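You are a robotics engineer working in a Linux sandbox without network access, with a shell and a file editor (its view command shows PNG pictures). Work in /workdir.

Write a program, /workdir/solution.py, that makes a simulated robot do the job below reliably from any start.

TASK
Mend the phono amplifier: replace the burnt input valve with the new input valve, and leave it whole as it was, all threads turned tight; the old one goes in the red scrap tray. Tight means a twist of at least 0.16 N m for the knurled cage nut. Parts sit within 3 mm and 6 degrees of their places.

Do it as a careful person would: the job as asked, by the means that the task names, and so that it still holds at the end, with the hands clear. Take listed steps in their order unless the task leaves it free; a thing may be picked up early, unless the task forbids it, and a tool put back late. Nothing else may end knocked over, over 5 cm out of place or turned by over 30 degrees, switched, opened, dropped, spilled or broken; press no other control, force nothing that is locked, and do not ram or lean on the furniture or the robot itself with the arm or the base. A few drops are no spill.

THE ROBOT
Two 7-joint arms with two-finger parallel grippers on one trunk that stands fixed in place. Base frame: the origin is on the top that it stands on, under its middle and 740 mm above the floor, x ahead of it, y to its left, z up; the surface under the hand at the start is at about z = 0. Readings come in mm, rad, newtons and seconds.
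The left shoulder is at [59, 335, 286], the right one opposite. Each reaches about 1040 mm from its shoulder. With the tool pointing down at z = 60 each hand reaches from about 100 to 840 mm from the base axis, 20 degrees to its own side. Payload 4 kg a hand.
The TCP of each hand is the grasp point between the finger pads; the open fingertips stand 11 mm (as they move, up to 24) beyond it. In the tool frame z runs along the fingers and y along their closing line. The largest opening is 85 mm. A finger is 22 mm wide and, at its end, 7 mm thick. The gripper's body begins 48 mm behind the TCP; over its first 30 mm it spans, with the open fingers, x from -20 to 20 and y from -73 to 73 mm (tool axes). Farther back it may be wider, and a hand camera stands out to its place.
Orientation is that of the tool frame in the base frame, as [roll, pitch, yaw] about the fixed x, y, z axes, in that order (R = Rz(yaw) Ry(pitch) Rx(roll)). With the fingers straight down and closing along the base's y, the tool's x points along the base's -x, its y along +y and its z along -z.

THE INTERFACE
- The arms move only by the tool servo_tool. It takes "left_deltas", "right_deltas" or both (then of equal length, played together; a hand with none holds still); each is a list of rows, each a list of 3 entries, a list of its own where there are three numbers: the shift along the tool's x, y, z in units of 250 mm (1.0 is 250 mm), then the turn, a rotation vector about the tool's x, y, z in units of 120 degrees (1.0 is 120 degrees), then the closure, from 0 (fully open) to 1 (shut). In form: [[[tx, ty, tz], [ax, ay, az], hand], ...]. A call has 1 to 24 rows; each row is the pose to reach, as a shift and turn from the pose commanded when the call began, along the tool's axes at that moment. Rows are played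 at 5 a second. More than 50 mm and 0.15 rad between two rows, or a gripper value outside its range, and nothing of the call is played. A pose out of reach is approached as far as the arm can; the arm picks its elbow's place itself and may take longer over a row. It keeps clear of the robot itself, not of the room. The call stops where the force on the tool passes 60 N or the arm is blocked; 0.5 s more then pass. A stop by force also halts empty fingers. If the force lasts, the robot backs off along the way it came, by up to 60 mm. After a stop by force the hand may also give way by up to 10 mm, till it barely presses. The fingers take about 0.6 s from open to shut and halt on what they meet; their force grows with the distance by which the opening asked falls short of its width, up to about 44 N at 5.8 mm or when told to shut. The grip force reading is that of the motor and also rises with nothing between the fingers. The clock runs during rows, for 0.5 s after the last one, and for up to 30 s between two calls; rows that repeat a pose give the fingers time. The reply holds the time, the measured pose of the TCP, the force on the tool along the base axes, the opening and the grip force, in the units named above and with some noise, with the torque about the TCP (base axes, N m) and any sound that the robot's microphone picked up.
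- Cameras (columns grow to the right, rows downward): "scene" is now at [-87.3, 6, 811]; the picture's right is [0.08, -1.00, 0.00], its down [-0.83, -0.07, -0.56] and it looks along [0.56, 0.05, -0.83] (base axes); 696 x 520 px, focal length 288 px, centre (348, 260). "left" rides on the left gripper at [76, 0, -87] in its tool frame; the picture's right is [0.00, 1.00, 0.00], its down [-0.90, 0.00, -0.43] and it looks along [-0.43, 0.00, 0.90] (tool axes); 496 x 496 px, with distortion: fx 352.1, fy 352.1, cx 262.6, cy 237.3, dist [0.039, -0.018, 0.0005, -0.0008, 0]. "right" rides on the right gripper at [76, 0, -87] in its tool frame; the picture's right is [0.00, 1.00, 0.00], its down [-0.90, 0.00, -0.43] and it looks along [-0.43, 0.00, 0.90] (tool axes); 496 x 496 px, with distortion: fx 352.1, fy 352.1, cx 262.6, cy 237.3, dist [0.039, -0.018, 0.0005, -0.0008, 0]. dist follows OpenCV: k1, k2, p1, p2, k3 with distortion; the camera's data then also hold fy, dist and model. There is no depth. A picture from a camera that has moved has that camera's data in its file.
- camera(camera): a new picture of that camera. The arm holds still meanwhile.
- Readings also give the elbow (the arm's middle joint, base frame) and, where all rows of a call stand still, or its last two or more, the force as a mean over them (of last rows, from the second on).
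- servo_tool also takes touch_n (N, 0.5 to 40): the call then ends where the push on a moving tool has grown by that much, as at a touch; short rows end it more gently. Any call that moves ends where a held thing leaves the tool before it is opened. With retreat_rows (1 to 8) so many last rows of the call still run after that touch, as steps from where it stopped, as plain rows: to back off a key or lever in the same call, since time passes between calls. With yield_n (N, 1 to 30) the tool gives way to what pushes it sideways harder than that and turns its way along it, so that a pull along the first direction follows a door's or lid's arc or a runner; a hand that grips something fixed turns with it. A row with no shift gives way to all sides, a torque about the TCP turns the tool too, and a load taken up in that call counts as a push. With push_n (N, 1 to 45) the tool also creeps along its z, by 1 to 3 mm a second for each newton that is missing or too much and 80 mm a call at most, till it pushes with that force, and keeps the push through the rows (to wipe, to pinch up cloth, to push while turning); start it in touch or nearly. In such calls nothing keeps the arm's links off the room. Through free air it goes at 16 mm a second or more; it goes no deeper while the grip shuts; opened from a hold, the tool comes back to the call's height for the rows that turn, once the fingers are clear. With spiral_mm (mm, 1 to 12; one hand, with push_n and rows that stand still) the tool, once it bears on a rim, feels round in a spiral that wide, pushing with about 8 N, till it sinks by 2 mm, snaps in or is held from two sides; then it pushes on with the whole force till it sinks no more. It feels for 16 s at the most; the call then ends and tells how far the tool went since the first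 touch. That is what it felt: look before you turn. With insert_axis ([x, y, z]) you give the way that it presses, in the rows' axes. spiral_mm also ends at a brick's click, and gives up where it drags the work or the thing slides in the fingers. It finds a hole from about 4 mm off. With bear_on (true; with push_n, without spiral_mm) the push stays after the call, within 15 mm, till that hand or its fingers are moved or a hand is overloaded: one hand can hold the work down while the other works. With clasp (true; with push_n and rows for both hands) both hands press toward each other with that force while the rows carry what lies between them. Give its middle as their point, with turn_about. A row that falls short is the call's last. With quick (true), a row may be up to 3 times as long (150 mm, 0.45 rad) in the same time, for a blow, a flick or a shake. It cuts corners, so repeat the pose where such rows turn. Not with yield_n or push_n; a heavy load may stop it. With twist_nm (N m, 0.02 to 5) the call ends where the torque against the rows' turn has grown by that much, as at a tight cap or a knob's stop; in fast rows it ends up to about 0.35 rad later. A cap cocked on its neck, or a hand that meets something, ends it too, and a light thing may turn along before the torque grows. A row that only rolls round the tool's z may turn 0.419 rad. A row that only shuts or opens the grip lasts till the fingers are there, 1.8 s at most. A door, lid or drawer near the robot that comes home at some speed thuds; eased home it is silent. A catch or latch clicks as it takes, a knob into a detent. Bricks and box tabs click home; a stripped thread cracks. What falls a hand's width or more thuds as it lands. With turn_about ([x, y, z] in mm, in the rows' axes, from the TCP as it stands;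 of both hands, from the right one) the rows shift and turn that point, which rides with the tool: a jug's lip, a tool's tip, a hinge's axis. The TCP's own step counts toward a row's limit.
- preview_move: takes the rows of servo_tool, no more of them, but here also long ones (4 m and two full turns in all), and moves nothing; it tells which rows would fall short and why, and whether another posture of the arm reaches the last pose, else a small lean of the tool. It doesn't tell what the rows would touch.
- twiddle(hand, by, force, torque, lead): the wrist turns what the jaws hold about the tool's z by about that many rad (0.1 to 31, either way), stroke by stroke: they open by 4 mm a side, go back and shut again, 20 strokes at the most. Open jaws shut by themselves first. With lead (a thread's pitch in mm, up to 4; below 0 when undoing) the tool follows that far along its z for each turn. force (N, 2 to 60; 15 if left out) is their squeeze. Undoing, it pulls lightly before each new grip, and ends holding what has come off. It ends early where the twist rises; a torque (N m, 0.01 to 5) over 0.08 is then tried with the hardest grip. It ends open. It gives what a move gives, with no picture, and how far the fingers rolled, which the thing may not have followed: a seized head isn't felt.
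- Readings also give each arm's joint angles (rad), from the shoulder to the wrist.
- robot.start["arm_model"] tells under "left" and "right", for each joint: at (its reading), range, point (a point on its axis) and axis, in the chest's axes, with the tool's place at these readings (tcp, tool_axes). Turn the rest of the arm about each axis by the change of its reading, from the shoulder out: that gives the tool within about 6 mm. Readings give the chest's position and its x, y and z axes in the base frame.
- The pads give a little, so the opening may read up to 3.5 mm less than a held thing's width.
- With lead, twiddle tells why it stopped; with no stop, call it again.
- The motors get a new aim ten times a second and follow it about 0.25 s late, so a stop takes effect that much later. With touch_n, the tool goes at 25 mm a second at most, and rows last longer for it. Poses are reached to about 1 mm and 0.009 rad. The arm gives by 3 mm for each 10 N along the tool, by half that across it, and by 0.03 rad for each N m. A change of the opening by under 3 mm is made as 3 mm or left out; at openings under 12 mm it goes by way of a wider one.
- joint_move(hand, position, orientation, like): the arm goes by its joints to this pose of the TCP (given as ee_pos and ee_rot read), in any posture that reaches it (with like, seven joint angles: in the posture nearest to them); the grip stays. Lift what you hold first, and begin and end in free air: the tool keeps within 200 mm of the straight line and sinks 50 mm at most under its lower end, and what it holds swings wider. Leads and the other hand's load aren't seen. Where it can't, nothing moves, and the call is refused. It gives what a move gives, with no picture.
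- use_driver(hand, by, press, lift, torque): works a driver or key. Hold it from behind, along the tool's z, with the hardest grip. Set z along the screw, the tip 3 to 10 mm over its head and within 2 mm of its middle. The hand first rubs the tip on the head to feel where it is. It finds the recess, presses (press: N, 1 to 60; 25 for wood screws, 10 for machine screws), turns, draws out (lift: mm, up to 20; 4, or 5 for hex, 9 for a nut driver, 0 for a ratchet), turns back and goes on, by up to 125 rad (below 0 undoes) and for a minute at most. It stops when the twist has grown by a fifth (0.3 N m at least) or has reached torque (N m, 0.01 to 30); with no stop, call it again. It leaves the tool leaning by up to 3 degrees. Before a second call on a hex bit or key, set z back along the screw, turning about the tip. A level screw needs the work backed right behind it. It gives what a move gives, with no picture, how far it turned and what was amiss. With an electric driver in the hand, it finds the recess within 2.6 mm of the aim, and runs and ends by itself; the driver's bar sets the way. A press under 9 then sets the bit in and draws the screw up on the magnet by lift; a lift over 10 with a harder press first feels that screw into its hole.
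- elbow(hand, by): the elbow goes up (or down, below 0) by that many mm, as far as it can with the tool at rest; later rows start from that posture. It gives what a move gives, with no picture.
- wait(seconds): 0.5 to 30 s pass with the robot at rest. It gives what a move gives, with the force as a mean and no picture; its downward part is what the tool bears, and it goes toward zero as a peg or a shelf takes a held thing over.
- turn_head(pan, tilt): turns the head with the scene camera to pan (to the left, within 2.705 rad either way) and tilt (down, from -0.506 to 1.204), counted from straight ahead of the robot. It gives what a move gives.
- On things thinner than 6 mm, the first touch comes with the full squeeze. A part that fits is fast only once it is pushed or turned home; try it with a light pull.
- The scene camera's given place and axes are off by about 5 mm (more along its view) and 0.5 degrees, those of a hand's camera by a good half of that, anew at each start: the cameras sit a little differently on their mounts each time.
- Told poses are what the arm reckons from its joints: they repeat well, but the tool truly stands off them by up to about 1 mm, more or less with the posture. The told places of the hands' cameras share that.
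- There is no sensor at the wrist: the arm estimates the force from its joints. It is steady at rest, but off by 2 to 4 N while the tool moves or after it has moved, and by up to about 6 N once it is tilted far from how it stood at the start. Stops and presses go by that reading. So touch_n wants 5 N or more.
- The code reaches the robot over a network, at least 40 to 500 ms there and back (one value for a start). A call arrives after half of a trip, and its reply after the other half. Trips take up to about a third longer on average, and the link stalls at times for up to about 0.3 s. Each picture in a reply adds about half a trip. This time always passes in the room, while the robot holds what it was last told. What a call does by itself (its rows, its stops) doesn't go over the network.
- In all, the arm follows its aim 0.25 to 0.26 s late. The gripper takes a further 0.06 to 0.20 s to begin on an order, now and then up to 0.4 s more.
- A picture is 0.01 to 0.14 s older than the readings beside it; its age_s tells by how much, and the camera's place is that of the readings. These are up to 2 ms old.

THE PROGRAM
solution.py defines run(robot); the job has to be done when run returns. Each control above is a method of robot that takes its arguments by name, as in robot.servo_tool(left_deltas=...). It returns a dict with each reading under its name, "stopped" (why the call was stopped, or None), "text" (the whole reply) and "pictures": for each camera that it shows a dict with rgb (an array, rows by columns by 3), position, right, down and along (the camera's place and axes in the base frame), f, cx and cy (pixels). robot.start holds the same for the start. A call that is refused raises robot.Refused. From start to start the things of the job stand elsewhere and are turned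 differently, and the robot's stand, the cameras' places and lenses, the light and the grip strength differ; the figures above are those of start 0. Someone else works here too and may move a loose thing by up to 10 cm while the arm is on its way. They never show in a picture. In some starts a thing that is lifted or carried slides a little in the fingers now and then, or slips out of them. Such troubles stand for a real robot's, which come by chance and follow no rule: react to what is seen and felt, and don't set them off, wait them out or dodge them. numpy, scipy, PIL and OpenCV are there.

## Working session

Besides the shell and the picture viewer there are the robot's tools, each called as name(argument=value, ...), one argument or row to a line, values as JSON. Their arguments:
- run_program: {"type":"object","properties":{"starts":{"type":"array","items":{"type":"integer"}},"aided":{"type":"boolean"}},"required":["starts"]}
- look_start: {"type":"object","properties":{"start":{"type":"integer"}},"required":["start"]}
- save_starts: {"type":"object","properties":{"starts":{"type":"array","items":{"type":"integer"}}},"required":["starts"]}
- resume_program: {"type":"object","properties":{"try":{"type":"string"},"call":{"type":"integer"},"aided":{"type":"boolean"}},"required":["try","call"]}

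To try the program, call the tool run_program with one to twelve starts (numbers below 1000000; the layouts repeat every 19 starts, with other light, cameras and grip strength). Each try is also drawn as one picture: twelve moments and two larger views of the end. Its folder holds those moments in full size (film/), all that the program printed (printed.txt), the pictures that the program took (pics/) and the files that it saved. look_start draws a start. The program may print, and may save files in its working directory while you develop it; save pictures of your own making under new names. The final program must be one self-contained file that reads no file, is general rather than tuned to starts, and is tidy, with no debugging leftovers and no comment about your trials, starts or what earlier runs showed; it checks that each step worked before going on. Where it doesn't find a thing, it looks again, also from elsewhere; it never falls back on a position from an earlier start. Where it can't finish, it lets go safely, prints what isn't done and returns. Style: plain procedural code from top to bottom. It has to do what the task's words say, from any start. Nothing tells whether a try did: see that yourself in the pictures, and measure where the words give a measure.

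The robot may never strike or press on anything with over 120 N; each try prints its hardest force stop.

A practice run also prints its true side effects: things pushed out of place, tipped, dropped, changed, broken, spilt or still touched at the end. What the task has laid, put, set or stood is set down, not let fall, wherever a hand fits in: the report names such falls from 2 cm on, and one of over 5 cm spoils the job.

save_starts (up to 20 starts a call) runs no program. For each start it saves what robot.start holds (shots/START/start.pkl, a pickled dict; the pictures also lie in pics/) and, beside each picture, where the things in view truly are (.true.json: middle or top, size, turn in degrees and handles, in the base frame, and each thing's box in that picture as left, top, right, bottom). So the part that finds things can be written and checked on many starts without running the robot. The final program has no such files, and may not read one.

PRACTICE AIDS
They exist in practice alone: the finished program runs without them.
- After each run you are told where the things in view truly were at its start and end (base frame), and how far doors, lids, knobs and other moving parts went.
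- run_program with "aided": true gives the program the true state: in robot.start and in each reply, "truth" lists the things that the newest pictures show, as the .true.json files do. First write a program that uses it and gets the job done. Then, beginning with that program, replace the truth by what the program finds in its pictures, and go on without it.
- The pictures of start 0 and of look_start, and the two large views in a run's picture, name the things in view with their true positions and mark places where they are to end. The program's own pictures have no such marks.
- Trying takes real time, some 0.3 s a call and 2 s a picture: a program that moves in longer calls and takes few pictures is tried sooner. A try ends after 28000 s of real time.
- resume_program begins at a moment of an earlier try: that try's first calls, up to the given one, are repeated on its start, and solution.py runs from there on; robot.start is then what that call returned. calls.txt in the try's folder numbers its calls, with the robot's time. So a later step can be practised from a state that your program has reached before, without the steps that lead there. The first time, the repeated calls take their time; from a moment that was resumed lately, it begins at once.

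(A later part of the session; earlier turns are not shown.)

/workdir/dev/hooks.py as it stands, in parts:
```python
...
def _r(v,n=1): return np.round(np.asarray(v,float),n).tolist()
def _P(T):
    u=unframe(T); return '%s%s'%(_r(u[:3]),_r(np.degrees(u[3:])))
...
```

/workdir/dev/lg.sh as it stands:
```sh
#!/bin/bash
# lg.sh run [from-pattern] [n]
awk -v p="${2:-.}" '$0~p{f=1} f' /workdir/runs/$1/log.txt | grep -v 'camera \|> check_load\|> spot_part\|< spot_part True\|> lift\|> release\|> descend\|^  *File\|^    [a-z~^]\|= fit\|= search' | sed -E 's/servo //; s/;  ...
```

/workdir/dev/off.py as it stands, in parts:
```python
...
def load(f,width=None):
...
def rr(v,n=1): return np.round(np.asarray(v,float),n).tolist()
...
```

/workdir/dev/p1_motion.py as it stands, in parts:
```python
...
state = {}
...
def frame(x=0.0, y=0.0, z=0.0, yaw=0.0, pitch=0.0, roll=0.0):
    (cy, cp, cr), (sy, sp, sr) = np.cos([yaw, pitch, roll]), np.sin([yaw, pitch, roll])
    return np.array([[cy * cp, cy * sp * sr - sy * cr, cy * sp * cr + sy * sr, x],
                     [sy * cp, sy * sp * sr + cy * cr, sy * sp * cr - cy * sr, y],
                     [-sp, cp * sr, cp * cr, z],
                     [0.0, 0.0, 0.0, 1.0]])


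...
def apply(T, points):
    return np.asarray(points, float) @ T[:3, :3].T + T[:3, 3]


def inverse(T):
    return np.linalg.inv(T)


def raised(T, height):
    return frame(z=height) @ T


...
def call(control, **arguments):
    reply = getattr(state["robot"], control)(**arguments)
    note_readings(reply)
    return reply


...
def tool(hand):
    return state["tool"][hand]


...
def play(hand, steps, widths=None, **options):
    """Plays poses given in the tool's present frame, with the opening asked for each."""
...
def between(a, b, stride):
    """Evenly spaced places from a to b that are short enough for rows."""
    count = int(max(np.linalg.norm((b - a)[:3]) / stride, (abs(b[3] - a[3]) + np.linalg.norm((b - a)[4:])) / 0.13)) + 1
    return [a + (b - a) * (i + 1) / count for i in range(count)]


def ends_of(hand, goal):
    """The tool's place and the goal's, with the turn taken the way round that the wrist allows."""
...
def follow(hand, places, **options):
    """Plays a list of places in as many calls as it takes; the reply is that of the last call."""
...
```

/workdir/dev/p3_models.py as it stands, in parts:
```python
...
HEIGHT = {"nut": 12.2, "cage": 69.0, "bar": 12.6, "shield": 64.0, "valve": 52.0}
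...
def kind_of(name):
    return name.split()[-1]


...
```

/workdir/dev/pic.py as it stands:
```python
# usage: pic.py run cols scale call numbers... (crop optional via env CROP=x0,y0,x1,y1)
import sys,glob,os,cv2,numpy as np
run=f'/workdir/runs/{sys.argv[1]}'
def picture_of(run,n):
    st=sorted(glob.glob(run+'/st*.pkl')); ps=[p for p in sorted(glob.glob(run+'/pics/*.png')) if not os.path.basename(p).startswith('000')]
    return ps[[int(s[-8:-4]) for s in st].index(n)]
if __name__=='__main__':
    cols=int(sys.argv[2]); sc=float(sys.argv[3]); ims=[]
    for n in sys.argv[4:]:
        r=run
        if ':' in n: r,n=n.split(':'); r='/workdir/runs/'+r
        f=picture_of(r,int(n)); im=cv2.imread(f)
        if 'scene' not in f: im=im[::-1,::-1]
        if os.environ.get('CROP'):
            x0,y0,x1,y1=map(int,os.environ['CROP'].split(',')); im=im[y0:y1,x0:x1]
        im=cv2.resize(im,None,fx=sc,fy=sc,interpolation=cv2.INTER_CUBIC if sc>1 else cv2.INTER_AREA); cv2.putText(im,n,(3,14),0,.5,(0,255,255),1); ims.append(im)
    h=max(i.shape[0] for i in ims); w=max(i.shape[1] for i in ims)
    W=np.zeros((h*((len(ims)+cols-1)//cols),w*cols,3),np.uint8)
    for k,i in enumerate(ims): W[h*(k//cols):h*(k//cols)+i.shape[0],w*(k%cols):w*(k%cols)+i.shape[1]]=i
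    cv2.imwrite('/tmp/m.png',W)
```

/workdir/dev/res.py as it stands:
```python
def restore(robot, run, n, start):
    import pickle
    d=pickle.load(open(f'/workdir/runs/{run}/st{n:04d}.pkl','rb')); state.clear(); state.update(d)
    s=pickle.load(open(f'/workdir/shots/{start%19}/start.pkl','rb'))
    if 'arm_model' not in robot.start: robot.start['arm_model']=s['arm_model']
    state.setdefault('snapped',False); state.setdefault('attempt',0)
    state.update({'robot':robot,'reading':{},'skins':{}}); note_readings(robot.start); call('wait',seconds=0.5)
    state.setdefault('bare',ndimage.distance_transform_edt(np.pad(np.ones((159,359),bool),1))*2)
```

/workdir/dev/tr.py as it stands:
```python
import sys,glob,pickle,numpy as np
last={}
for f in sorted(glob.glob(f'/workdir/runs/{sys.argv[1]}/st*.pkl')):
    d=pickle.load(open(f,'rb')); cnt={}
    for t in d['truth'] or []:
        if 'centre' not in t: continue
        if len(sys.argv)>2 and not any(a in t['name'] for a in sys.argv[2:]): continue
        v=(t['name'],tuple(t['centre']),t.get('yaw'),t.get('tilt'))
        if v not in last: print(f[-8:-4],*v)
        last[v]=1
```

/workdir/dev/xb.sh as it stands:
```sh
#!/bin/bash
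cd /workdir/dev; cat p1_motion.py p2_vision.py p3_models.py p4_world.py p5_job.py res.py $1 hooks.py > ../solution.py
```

```bash
cd /workdir/dev && for s in 38 39 43 44 46 47 48 53 54; do echo -n "$s: "; awk '/> remove shield/{f=1} f&&/in hand/{print; exit}' ../runs/022_start$s/log.txt | tr -d '\n'; awk '/> remove shield/{f=1} f&&/pop/{print; exit}' ../runs/022_start$s/log.txt | grep -o " g [0-9.]*" | tr -d '\n';  awk '/> scrap/{f=1} f&&/in hand/{print; exit}' ../runs/022_start$s/log.txt | tr -d '\n'; grep -h "snap" ../runs/022_start$s/log.txt | grep heard | grep -o "{[^}]*}\|F \[[^]]*\]" | tr '\n' ' '; echo; done
cat > /tmp/x.py <<'E'
def tt():
    r=call('camera',camera=state['hand'])
    return [(t['name'][:5],t['centre'],t.get('tilt')) for t in r['truth'] if t['name'] in('phono amplifier chassis','valve shield','burnt input valve') and 'centre' in t]
def run(robot):
    restore(robot,'022_start48',245,48)
    h=state['hand']; state['asked'][h]=0; z0=tool(h)[2,3]
    for i in range(14):
        r=play(h,[frame(z=-1.5)]*4)
        print(i,_r(tool(h)[2,3]-z0),r[h+'_force'],r[h+'_wrist_torque'],'pop' in r['text'],tt() if i%2 or 'pop' in r['text'] else '')
        if 'pop' in r['text']: break
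E
./xb.sh /tmp/x.py
```

```text
38:     in hand [0.4, -0.1, 3.4][-165.0, 0.9, 0.2] q0.79 n1 g 45.5    in hand [-0.4, -0.1, 3.1][-165.0, 0.7, 0.2] q0.80 n1{'touch_n': 20.0} F [-5.5, -1.0, 15.4] {'push_n': 45} F [-9.8, -4.6, 44.3] 
39:     in hand [1.3, -0.1, 1.5][-0.0, 1.0, 0.1] q0.82 n1 g 51.0
43:     in hand [0.4, 0.0, 2.3][0.0, -0.7, 0.0] q0.86 n1 g 44.3    in hand [-0.5, 0.1, 2.5][0.0, -0.7, 0.1] q0.87 n1{'touch_n': 20.0} F [-2.7, 6.6, 12.2] {'push_n': 20} F [-3.6, 7.5, 21.5] 
44:     in hand [0.1, -0.1, 2.4][-165.0, 0.5, 0.1] q0.83 n1 g 44.3    in hand [-0.7, -0.0, 3.6][-165.0, 0.8, 0.2] q0.73 n1
46:     in hand [1.6, 0.1, 3.1][0.0, 0.9, -0.0] q0.85 n1 g 43.6
47:     in hand [1.1, -0.2, 2.8][-0.0, -0.3, 0.1] q0.80 n1 g 43.8    in hand [-0.8, 0.0, 4.1][-0.0, -0.7, -0.1] q0.89 n1{'touch_n': 17.7} F [-0.4, 0.4, 2.1] {'push_n': 32} F [-6.8, 6.8, 31.4] 
48:     in hand [0.7, 0.1, 2.2][-0.0, -0.9, -0.1] q0.84 n1 g 50.8
53:     in hand [-0.6, -0.2, 3.4][-165.0, -0.5, -0.1] q0.77 n1 g 40.8    in hand [-0.9, -0.3, 2.9][-165.0, 1.1, 0.1] q0.69 n1{'touch_n': 20.0} F [-0.6, 0.9, 2.4] {'push_n': 32} F [-4.4, -3.0, 30.6] 
54:     in hand [0.5, 0.1, 2.8][-15.0, -1.0, 0.3] q0.84 n1 g 49.0    in hand [-0.8, 0.1, 3.4][-15.0, -0.9, 0.1] q0.78 n1{'touch_n': 20.0} F [-2.3, 3.4, 12.8] {'push_n': 20} F [-3.0, 5.0, 20.3] 
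```

resume_program(
  try="022_start48",
  call=246,
  aided=true,
)

```text
start 48: the program ran to its end; ended at 591 s after 10 calls; force stops 0; side effects: ph shield is still touched; picture: runs/023_start48/film.png
truly, at the start (base frame, mm): phono amplifier chassis middle [424.0, -26.0, 74.0], turned 156.0 degrees; valve retainer bar middle [433.0, -6.0, 119.0], turned 156.0 degrees; valve cage middle [433.0, -6.0, 93.0], turned 156.0 degrees; output valve middle [432.0, -6.0, 87.0], turned 156.0 degrees; output valve middle [387.0, 15.0, 87.0], turned 156.0 degrees; new input valve middle [356.0, 216.0, 21.0], turned 156.0 degrees; valve shield middle [478.0, -26.0, 85.0], turned 156.0 degrees; knurled cage nut middle [513.0, -41.0, 134.0], turned 156.0 degrees; knurled cage nut middle [352.0, 30.0, 134.0], turned 156.0 degrees; red scrap tray top [164.0, 179.0, 15.0], turned 136.0 degrees; phono amplifier leaflet middle [224.0, -252.0, 133.0], turned 135.0 degrees; beige work board middle [363.0, 10.0, 10.0], turned 136.0 degrees; scrap tray middle [164.0, 179.0, 25.0], turned 136.0 degrees
truly, at the end (base frame, mm): phono amplifier chassis middle [423.0, -26.0, 74.0], turned 157.0 degrees; valve retainer bar middle [441.0, -199.0, 17.0], turned 151.0 degrees; valve cage middle [277.0, 92.0, 46.0], turned -149.0 degrees; output valve middle [431.0, -6.0, 87.0], turned 157.0 degrees; output valve middle [385.0, 14.0, 87.0], turned 157.0 degrees; new input valve middle [477.0, 98.0, 37.0], turned -57.0 degrees; valve shield middle [477.0, -26.0, 94.0], turned 157.0 degrees; knurled cage nut middle [262.0, -8.0, 17.0], turned 56.0 degrees; knurled cage nut middle [262.0, -67.0, 17.0], turned 118.0 degrees; red scrap tray top [164.0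, 179.0, 15.0], turned 136.0 degrees; beige work board middle [363.0, 10.0, 10.0], turned 136.0 degrees; phono amplifier leaflet middle [224.0, -252.0, 133.0], turned 135.0 degrees; scrap tray middle [164.0, 179.0, 25.0], turned 136.0 degrees; band t-shirt middle [537.0, -534.0, 39.0], its own corners (two of the hem, then the upper outer ends) [[511.0, -597.0, 1.0], [513.0, -528.0, 1.0], [618.0, -475.0, 1.0], [580.0, -549.0, 1.0]], the middle of its top edge [564.0, -535.0, 73.0], 15% lying open
0 0.0 [0.3, 3.6, 0.3] [0.13, -0.22, -0.06] False 
1 0.0 [1.2, 2.9, -3.7] [0.1, -0.25, -0.07] False [('phono', [423.0, -26.0, 74.0], 0), ('valve', [477.0, -26.0, 85.0], 0), ('burnt', [477.0, -26.0, 81.0], 0)]
2 0.0 [1.7, 2.5, -5.5] [0.09, -0.28, -0.08] False 
3 0.0 [2.7, 1.8, -8.8] [0.05, -0.29, -0.1] False [('phono', [423.0, -26.0, 74.0], 0), ('valve', [477.0, -26.0, 85.0], 0), ('burnt', [477.0, -26.0, 81.0], 0)]
4 0.0 [3.2, 1.4, -10.5] [0.03, -0.26, -0.09] False 
5 8.9 [-0.1, 1.3, -0.3] [0.08, -0.12, 0.04] True [('phono', [423.0, -26.0, 74.0], 0), ('valve', [477.0, -26.0, 94.0], 1)]
```

```bash
cd /workdir/dev && cat > /tmp/x.py <<'E'
def tt():
    r=call('camera',camera=state['hand'])
    return [(t['name'][:5],t['centre'],t.get('yaw'),t.get('tilt')) for t in r['truth'] if t['name'] in('phono amplifier chassis','valve shield','burnt input valve') and 'centre' in t]
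def run(robot):
    restore(robot,'022_start48',245,48)
    h=state['hand']; state['asked'][h]=0; T0=tool(h).copy()
    a, b = ends_of(h, raised(tool(h), 15))
    for places in (between(a, b, 2.5), between(b, b + [0, 0, 20, 0, 0, 0], 10),between(b+ [0, 0, 20, 0, 0, 0], b + [0, 0, 60, 0, 0, 0], 10)):
        r=follow(h,places)
        print(_P(inverse(T0)@tool(h)),r[h+'_force'],r[h+'_wrist_torque'],'pop' in r['text'],tt())
E
./xb.sh /tmp/x.py; python pic.py 022_start48 3 0.9 245 248 022_start39:236
```

```text
(no output)
```

resume_program(
  try="022_start48",
  call=246,
  aided=true,
)

```text
start 48: the program ran to its end; ended at 589 s after 7 calls; force stops 0; side effects: ph shield is still touched; picture: runs/024_start48/film.png
truly, at the start (base frame, mm): phono amplifier chassis middle [424.0, -26.0, 74.0], turned 156.0 degrees; valve retainer bar middle [433.0, -6.0, 119.0], turned 156.0 degrees; valve cage middle [433.0, -6.0, 93.0], turned 156.0 degrees; output valve middle [432.0, -6.0, 87.0], turned 156.0 degrees; output valve middle [387.0, 15.0, 87.0], turned 156.0 degrees; new input valve middle [356.0, 216.0, 21.0], turned 156.0 degrees; valve shield middle [478.0, -26.0, 85.0], turned 156.0 degrees; knurled cage nut middle [513.0, -41.0, 134.0], turned 156.0 degrees; knurled cage nut middle [352.0, 30.0, 134.0], turned 156.0 degrees; red scrap tray top [164.0, 179.0, 15.0], turned 136.0 degrees; phono amplifier leaflet middle [224.0, -252.0, 133.0], turned 135.0 degrees; beige work board middle [363.0, 10.0, 10.0], turned 136.0 degrees; scrap tray middle [164.0, 179.0, 25.0], turned 136.0 degrees
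truly, at the end (base frame, mm): phono amplifier chassis middle [422.0, -26.0, 74.0], turned 157.0 degrees; valve retainer bar middle [441.0, -199.0, 17.0], turned 151.0 degrees; valve cage middle [277.0, 92.0, 46.0], turned -149.0 degrees; output valve middle [431.0, -5.0, 87.0], turned 157.0 degrees; output valve middle [385.0, 14.0, 87.0], turned 157.0 degrees; new input valve middle [477.0, 98.0, 37.0], turned -57.0 degrees; valve shield middle [477.0, -26.0, 160.0], turned 156.0 degrees; knurled cage nut middle [262.0, -8.0, 17.0], turned 56.0 degrees; knurled cage nut middle [262.0, -67.0, 17.0], turned 118.0 degrees; burnt input valve middle [477.0, -26.0, 81.0], turned 157.0 degrees; red scrap tray top [164.0, 179.0, 15.0], turned 136.0 degrees; beige work board middle [363.0, 10.0, 10.0], turned 136.0 degrees; phono amplifier leaflet middle [224.0, -252.0, 133.0], turned 135.0 degrees; scrap tray middle [164.0, 179.0, 25.0], turned 136.0 degrees; band t-shirt middle [537.0, -534.0, 39.0], its own corners (two of the hem, then the upper outer ends) [[511.0, -597.0, 1.0], [513.0, -528.0, 1.0], [618.0, -475.0, 1.0], [580.0, -549.0, 1.0]], the middle of its top edge [564.0, -535.0, 73.0], 15% lying open
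[-0.6, -0.0, -14.8][0.0, -0.0, -0.1] [0.6, 0.4, 1.2] [0.0, 0.13, -0.08] True [('phono', [422.0, -26.0, 74.0], 157.0, 0), ('valve', [477.0, -25.0, 100.0], 156.0, 0)]
[0.1, 0.9, -35.0][0.0, -0.0, -0.1] [1.0, 1.9, -0.5] [-0.16, 0.16, -0.05] False [('phono', [422.0, -26.0, 74.0], 157.0, 0), ('valve', [477.0, -27.0, 120.0], 156.0, 0), ('burnt', [477.0, -26.0, 81.0], 157.0, 3)]
[-0.1, 0.2, -75.6][0.0, 0.1, -0.1] [-0.2, 0.5, -1.3] [0.11, -0.1, -0.09] False [('phono', [422.0, -26.0, 74.0], 157.0, 0), ('valve', [477.0, -26.0, 161.0], 156.0, 0), ('burnt', [477.0, -26.0, 81.0], 157.0, 3)]
```

View /tmp/m.png

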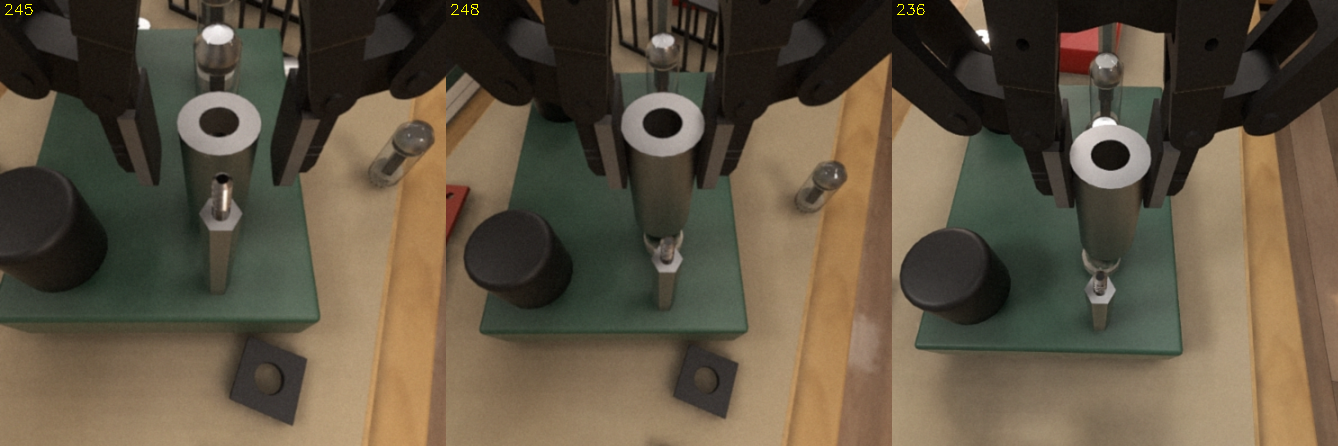

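```bash
cd /workdir/dev && W=190 ./lg.sh 022_start44 "> refit new valve" 75 | grep -v "joint\|< descend" | sed -E 's/ q \[.*\] el[0-9]+//'; python tr.py 022_start44 "new input" | sed -n '1,40p' | awk '{printf "%s %s%s%s t%s | ",$1,$5,$6,$7,$NF}'
```

```text
> refit new valve
 > stand_up new valve
 = choose_grip new valve (right,[0,0,-3][0,0,0]^) 
 > pick new valve (right,[0,0,-3][0,0,0]^)
  > grasp new valve right [0,0,-3][0,0,0]^
   #312 t657 r 2  [573.8,168.2,185.1][-135.7,5.9,0] F [-0.1,1.1,-1.5] Tz -0.06 w 36.4 g 0.0 
   #317 t668 r 3  [320.8,-289.3,115.1][-44.2,0.1,-0.4] F [0.7,1.3,0.3] Tz -0.12 w 36.4 g 0.0 
    = measure new valve ([322.5,-291.7,63.3][-44.5,0,0],0.71) 
   #319 t670 r 4 {'touch_n': 9} [322.2,-292.4,60.7][-44.2,0.1,0.3] F [0.2,0.4,0.4] Tz -0.15 w 36.4 g 0.1 
    = measure new valve ([322.6,-291.9,63.3][-44.5,0,0],0.73) 
   #321 t672 r 1  [322.6,-292.5,60.5][-44.7,0.1,0.3] F [-0.4,0.6,0.4] Tz -0.01 w 20.5 g 44.9 
  < grasp [0.2,0,-2.8][0,0,0]^
  #322 t674 r 6  [322.5,-292.4,85.7][-44.7,0.1,0.4] F [-0.3,1.4,-2] Tz -0.06 w 20.5 g 44.6 
 #324 t675 r 4  [322.5,-292.3,220.1][-44.7,0.1,0.3] F [0.7,1.1,-2.2] Tz -0.07 w 20.5 g 45.1 
 #327 t684 r 2  [431.8,-98.1,160.3][-134.7,-0.4,-0.2] F [-0.2,1.4,-0.8] Tz -0.11 w 20.5 g 44.5 
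   in hand [0,0.1,1.6][0,0.5,-0.2] q0.73 n1
 = measure amp ([467.9,-62.2,0.2][45.2,0,0],0.95) 
 = measure socket ([467.6,-62.2,0][45.2,0,0],0.96) 
  #329 t687 r 9 {'touch_n': 6} [431.9,-97,118.6][-134.9,-0.5,0.5] F [0.1,0.9,1.1] Tz -0.07 w 20.5 g 44.9 
   in hand [-1.1,0.1,2.9][0,4.2,-0.2] q0.62 n19
 = measure amp ([467.8,-62,0.1][45.2,0,0],0.94) 
  #331 t689 r 10 {'touch_n': 6} [431.2,-98.1,110.4][-135.2,-4.2,0] F [0.7,1.4,1.3] Tz -0.03 w 20.5 g 44.6 ["stop 8 touch"]
 > plug_in new valve [431.6,-98.3,104.2][-134.9,-4.2,0.2]^
  #332 t692 r 12 {'touch_n': 20.0} [431.9,-97.4,110][-135.2,-4.1,0] F [0.8,1.1,0.9] Tz -0.07 w 20.5 g 44.9 ["stop 10 touch"]
  #333 t695 r 15 {'touch_n': 32.0} [435.1,-94.2,108.2][-135.1,-3.5,0] F [-0.7,3.1,29.4] Tz -0.07 w 20.5 g 44.2 
  #334 t696 r 2  [434.9,-94.3,108.2][-135.2,-3.2,0] F [3.4,4.6,12] Tz -0.09 w 20.5 g 45.0 
   #335 t697 r 6 {'touch_n': 6} [434.2,-95,108.4][-134.7,-3,-0.1] F [0.5,0.8,-0.6] Tz -0.07 w 20.5 g 44.5 ["stop 3 touch"]
  #336 t700 r 11 {'touch_n': 20.0} [436.8,-92.5,105.1][-134.6,-2.4,0] F [1.4,2.7,15.9] Tz -0.18 w 20.5 g 45.1 
  #337 t703 r 11 {'touch_n': 19.1} [437.4,-91.8,107][-134.7,-2.5,0] F [-0.1,1.9,3.8] Tz -0.16 w 20.5 g 44.8 ["stop 10 touch"]
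  #338 t704 r 2  [437.1,-92.3,113.5][-134.7,-2.6,0] F [0.6,2.4,-1.9] Tz -0.11 w 20.5 g 45.1 
   #339 t706 r 9 {'touch_n': 6} [432.7,-97.1,108.5][-134.7,-4.1,0.4] F [1.6,1.9,0.3] Tz 0.05 w 20.5 g 44.8 ["stop 9 touch"]
  #340 t709 r 11 {'touch_n': 20.0} [433.1,-96.7,108.3][-134.7,-4,0.4] F [0.9,1.9,-0.2] Tz -0.06 w 20.5 g 44.9 ["stop 11 touch"]
  #341 t712 r 14 {'touch_n': 32.0} [434.7,-94.6,107.4][-134.7,-3.8,0.5] F [-2.5,1.3,27.3] Tz -0.11 w 20.5 g 44.8 
  #342 t713 r 2  [435,-94.7,107.3][-134.7,-3.6,0.3] F [1.1,4.1,9.8] Tz -0.07 w 20.5 g 44.6 
   #343 t714 r 5 {'touch_n': 6} [434.7,-95.2,107.6][-135,-3.4,0.4] F [0.1,1.8,-1.2] Tz -0.01 w 20.5 g 44.8 ["stop 3 touch"]
  #344 t717 r 10 {'touch_n': 20.0} [436.5,-92.6,106.1][-135,-3.1,0.6] F [-1,1.7,18] Tz -0.21 w 20.5 g 45.1 
  #345 t718 r 12 {'touch_n': 17.0} [437.6,-91,104.1][-134.8,-2.3,0.5] F [0.2,1.1,0.1] Tz -0.08 w 20.5 g 44.7 ["stop 6 touch"]
  #346 t720 r 3  [437.7,-91.3,115.7][-134.8,-2.3,0.4] F [0.3,1.4,-2.8] Tz -0.15 w 20.5 g 44.1 
   #347 t722 r 9 {'touch_n': 6} [432.9,-99.1,107.9][-134.7,-4.1,0.1] F [-0.1,1.4,0] Tz -0.06 w 20.5 g 44.5 ["stop 9 touch"]
  #348 t725 r 10 {'touch_n': 20.0} [433.1,-98.9,107.8][-134.7,-4.4,0.1] F [-0.3,1.1,0.3] Tz -0.16 w 20.5 g 45.4 ["stop 10 touch"]
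  #349 t728 r 13 {'touch_n': 32.0} [435.4,-96.2,105.8][-134.8,-4,0.3] F [-3.3,0.3,24] Tz -0.02 w 20.5 g 45.0 
  !! Trouble the new valve doesn't snap in
> recover
 #350 t730 r 6  [433.6,-98.6,132.8][-134.7,-4,0.2] F [0.4,1.8,-2.9] Tz -0.08 w 20.5 g 44.4 
   in hand [-1.1,0.1,2.9][0,4.2,-0.2] q0.40 n19
 > survey
  #352 t732 r 5  [433.8,-98.2,304.4][-134.8,-4,0.1] F [0,2.7,-1.1] Tz -0.25 w 20.5 g 44.5 
  #355 t735 r 1  [285.9,-192.1,303.2][-147.6,0,0] F [2.1,1.4,-0.9] Tz -0.18 w 20.5 g 44.7 
  #359 t739 r 1  [406.2,-65,303.9][-142.3,0,0] F [1.3,1.1,-0.7] Tz -0.1 w 20.5 g 44.6 
  #363 t743 r 1  [525.7,57,304.2][-139.9,0.1,-0.1] F [-0.6,1.7,-1.8] Tz 0.08 w 20.5 g 45.1 
  #365 t744 r 3  [581.7,124,299.7][-139,17.3,0.3] F [0,0,-1.6] Tz -0.04 w 20.5 g 44.9 
  #366 t745 r 1  [582.7,124.4,297.7][-138.5,16.8,-0.1] F [-0.7,0.7,-1.7] Tz -0.16 w 20.5 g 44.6 
  = measure amp ([468,-61.8,0.3][45.2,0,0],0.94) 
  = measure tray ([600.3,192.4,0.1][45.7,0,0],0.95) 
  = measure board ([429,-4,-1.9][45.5,0,0],0.83) 
  = measure board ([429.1,-3.9,-2.6][45.5,0,0],0.84) 
> refit new valve
0012 (660.0,135.0,21.0) t92 | 0092 (719.0,114.0,21.0) t92 | 0128 (719.0,114.0,46.0) t92 | 0133 (448.0,177.0,43.0) t93 | 0138 (448.0,176.0,21.0) t92 | 0157 (447.0,176.0,46.0) t92 | 0164 (321.0,-291.0,62.0) t2 | 0169 (322.0,-292.0,37.0) t0 | 0323 (322.0,-292.0,62.0) t0 | 0328 (432.0,-98.0,137.0) t1 | 0330 (432.0,-97.0,95.0) t1 | 0351 (433.0,-100.0,112.0) t36 | 0356 (286.0,-192.0,283.0) t32 | 0360 (406.0,-65.0,283.0) t32 | 0364 (526.0,57.0,284.0) t32 | 0367 (587.0,129.0,279.0) t15 | 0372 (430.0,-100.0,138.0) t36 | 0374 (430.0,-99.0,98.0) t36 | 0400 (431.0,-101.0,109.0) t64 | 0405 (287.0,-193.0,286.0) t60 | 0409 (408.0,-67.0,286.0) t60 | 0413 (527.0,55.0,286.0) t60 | 0416 (587.0,127.0,281.0) t42 | 0421 (431.0,-99.0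,141.0) t64 | 0423 (430.0,-99.0,100.0) t64 | 0449 (430.0,-101.0,109.0) t64 | 0454 (287.0,-193.0,285.0) t60 | 0458 (408.0,-66.0,286.0) t60 | 0462 (526.0,56.0,286.0) t60 | 0465 (587.0,126.0,281.0) t43 | 0470 (430.0,-100.0,141.0) t64 | 0472 (429.0,-100.0,100.0) t64 | 0498 (431.0,-101.0,108.0) t64 | 0511 (526.0,55.0,287.0) t60 | 0514 (586.0,126.0,282.0) t43 | 0521 (430.0,-100.0,100.0) t64 | 0547 (432.0,-101.0,109.0) t64 | 0552 (288.0,-193.0,286.0) t60 | 0560 (527.0,56.0,286.0) t60 | 0563 (587.0,127.0,281.0) t43 | 
```

```bash
cd /workdir/dev && cat > t41.py <<'E'
from off import *
NAMES={'first nut':'knurled cage nut','second nut':'knurled cage nut','cage':'valve cage','bar':'valve retainer bar','shield':'valve shield','burnt valve':'burnt input valve','new valve':'new input valve'}
for run in sorted(glob.glob('../runs/01[3-8]_*')+glob.glob('../runs/02[2]_*')):
    last=None; out=[]; n_h=0
    for f in sorted(glob.glob(run+'/st*.pkl')):
        d=pickle.load(open(f,'rb')); h=d.get('held')
        if not h or not d['truth']: last=None; continue
        T=d['tool'][d['hand']]; P=T@inverse(h['grip'])
        c=[t for t in d['truth'] if t['name']==NAMES[h['name']] and 'centre' in t]
        if not c: continue
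        t=min(c,key=lambda t:np.linalg.norm(t['centre']-T[:3,3])); p=apply(inverse(T),t['centre'])
        tilt=t.get('tilt',0)-np.degrees(np.arccos(np.clip(P[2,2],-1,1)))
        if last is None or last[0]!=h['name']:
            k=kind_of(h['name']); q=apply(inverse(h['grip']),(0,0,-HEIGHT[k]/2)); last=(h['name'],q,0); n_h+=1
        if np.linalg.norm(p-last[1])>2.6 or abs(tilt)>3: out.append('%s %s d%s t%.0f'%(f[-8:-4],h['name'][:7],rr(p-last[1],0),tilt))
        last=(h['name'],p,tilt)
    print(run[8:],n_h,' | '.join(out[:4]))
E
python t41.py
```

```text
013_start1 1 0045 new val d[4.0, -1.0, -1.0] t1
013_start13 0 
013_start2 13 0045 new val d[-3.0, -0.0, -2.0] t2 | 0189 shield d[2.0, -1.0, -37.0] t-1
013_start4 9 0043 new val d[6.0, -1.0, -0.0] t2 | 0067 new val d[-2.0, 2.0, 0.0] t2 | 0112 second  d[-1.0, -0.0, 6.0] t2 | 0169 burnt v d[-2.0, 1.0, -0.0] t0
014_start0 6 0044 new val d[5.0, -0.0, 1.0] t1 | 0062 new val d[12.0, 0.0, -7.0] t2 | 0064 new val d[-1.0, -0.0, 1.0] t-3 | 0103 new val d[8.0, 0.0, -5.0] t1
014_start1 5 0044 new val d[7.0, -1.0, -2.0] t2 | 0073 new val d[10.0, -0.0, -5.0] t1 | 0101 new val d[11.0, 1.0, -7.0] t2 | 0115 new val d[10.0, 0.0, -6.0] t2
014_start13 1 0045 new val d[37.0, -0.0, -23.0] t1
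014_start2 0 
014_start3 14 0045 new val d[7.0, -1.0, -2.0] t2 | 0079 new val d[40.0, -1.0, -25.0] t1 | 0094 new val d[15.0, -0.0, -13.0] t2 | 0108 new val d[14.0, -0.0, -11.0] t2
014_start4 3 0044 new val d[8.0, 1.0, -1.0] t1 | 0049 new val d[3.0, -1.0, -0.0] t2 | 0075 new val d[10.0, 0.0, -6.0] t2 | 0091 new val d[12.0, -1.0, -7.0] t1
015_start1 12 0222 shield d[-2.0, 1.0, -5.0] t5
015_start13 14 0062 new val d[-3.0, 1.0, -2.0] t2 | 0210 shield d[-4.0, -0.0, -2.0] t11 | 0212 shield d[4.0, -0.0, -2.0] t2 | 0217 shield d[2.0, -0.0, -1.0] t6
015_start2 3 0058 new val d[-3.0, -0.0, -2.0] t2
015_start4 8 0063 new val d[-3.0, 0.0, 2.0] t2 | 0154 bar d[-2.0, 2.0, 1.0] t1
016_start3 0 
017_start13 1 
018_start20 1 
018_start21 14 0059 new val d[-4.0, 0.0, -2.0] t2 | 0213 new val d[-0.0, 1.0, 2.0] t0
018_start22 14 0060 new val d[-3.0, 0.0, -3.0] t2
018_start24 14 0044 new val d[3.0, -1.0, 0.0] t2 | 0183 new val d[1.0, -2.0, -1.0] t-0 | 0204 shield d[-1.0, -1.0, -6.0] t1
018_start25 2 0044 new val d[5.0, 1.0, 1.0] t2 | 0062 new val d[-2.0, -1.0, -2.0] t2
018_start27 14 0062 new val d[-2.0, -1.0, -3.0] t-0 | 0145 bar d[-0.0, -1.0, -2.0] t24 | 0148 bar d[-0.0, -0.0, 0.0] t23 | 0151 bar d[-0.0, 1.0, -1.0] t24
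018_start28 4 0044 new val d[5.0, 0.0, 0.0] t2
018_start29 4 0112 second  d[0.0, -0.0, 23.0] t-0
018_start33 0 
018_start34 12 0061 new val d[-3.0, 0.0, -2.0] t-0 | 0207 shield d[-2.0, -0.0, -3.0] t3 | 0224 shield d[0.0, 0.0, -11.0] t2
018_start35 6 0145 bar d[-0.0, 0.0, -1.0] t18 | 0148 bar d[-0.0, -0.0, -1.0] t18
022_start38 19 0175 new val d[-5.0, -0.0, 1.0] t2 | 0181 new val d[-0.0, 0.0, 0.0] t-5
022_start39 7 0101 new val d[-0.0, 1.0, 1.0] t4 | 0115 new val d[3.0, -0.0, 2.0] t2 | 0196 cage d[2.0, -0.0, 2.0] t-0 | 0236 shield d[4.0, -0.0, 2.0] t1
022_start43 14 
022_start44 9 0133 new val d[0.0, -0.0, 0.0] t3 | 0351 new val d[-0.0, 1.0, -3.0] t36 | 0356 new val d[0.0, -1.0, -1.0] t28 | 0360 new val d[-0.0, -0.0, 1.0] t28
022_start45 5 0135 new val d[-11.0, 1.0, 1.0] t1 | 0188 new val d[0.0, 0.0, 3.0] t1
022_start46 7 
022_start47 15 0100 new val d[-0.0, 1.0, 0.0] t3
022_start48 7 0253 shield d[-0.0, -0.0, -4.0] t1
022_start49 4 0189 second  d[-15.0, 116.0, 157.0] t95
022_start52 0 
022_start53 14 0236 bar d[1.0, -0.0, 3.0] t-0
022_start54 14 
```

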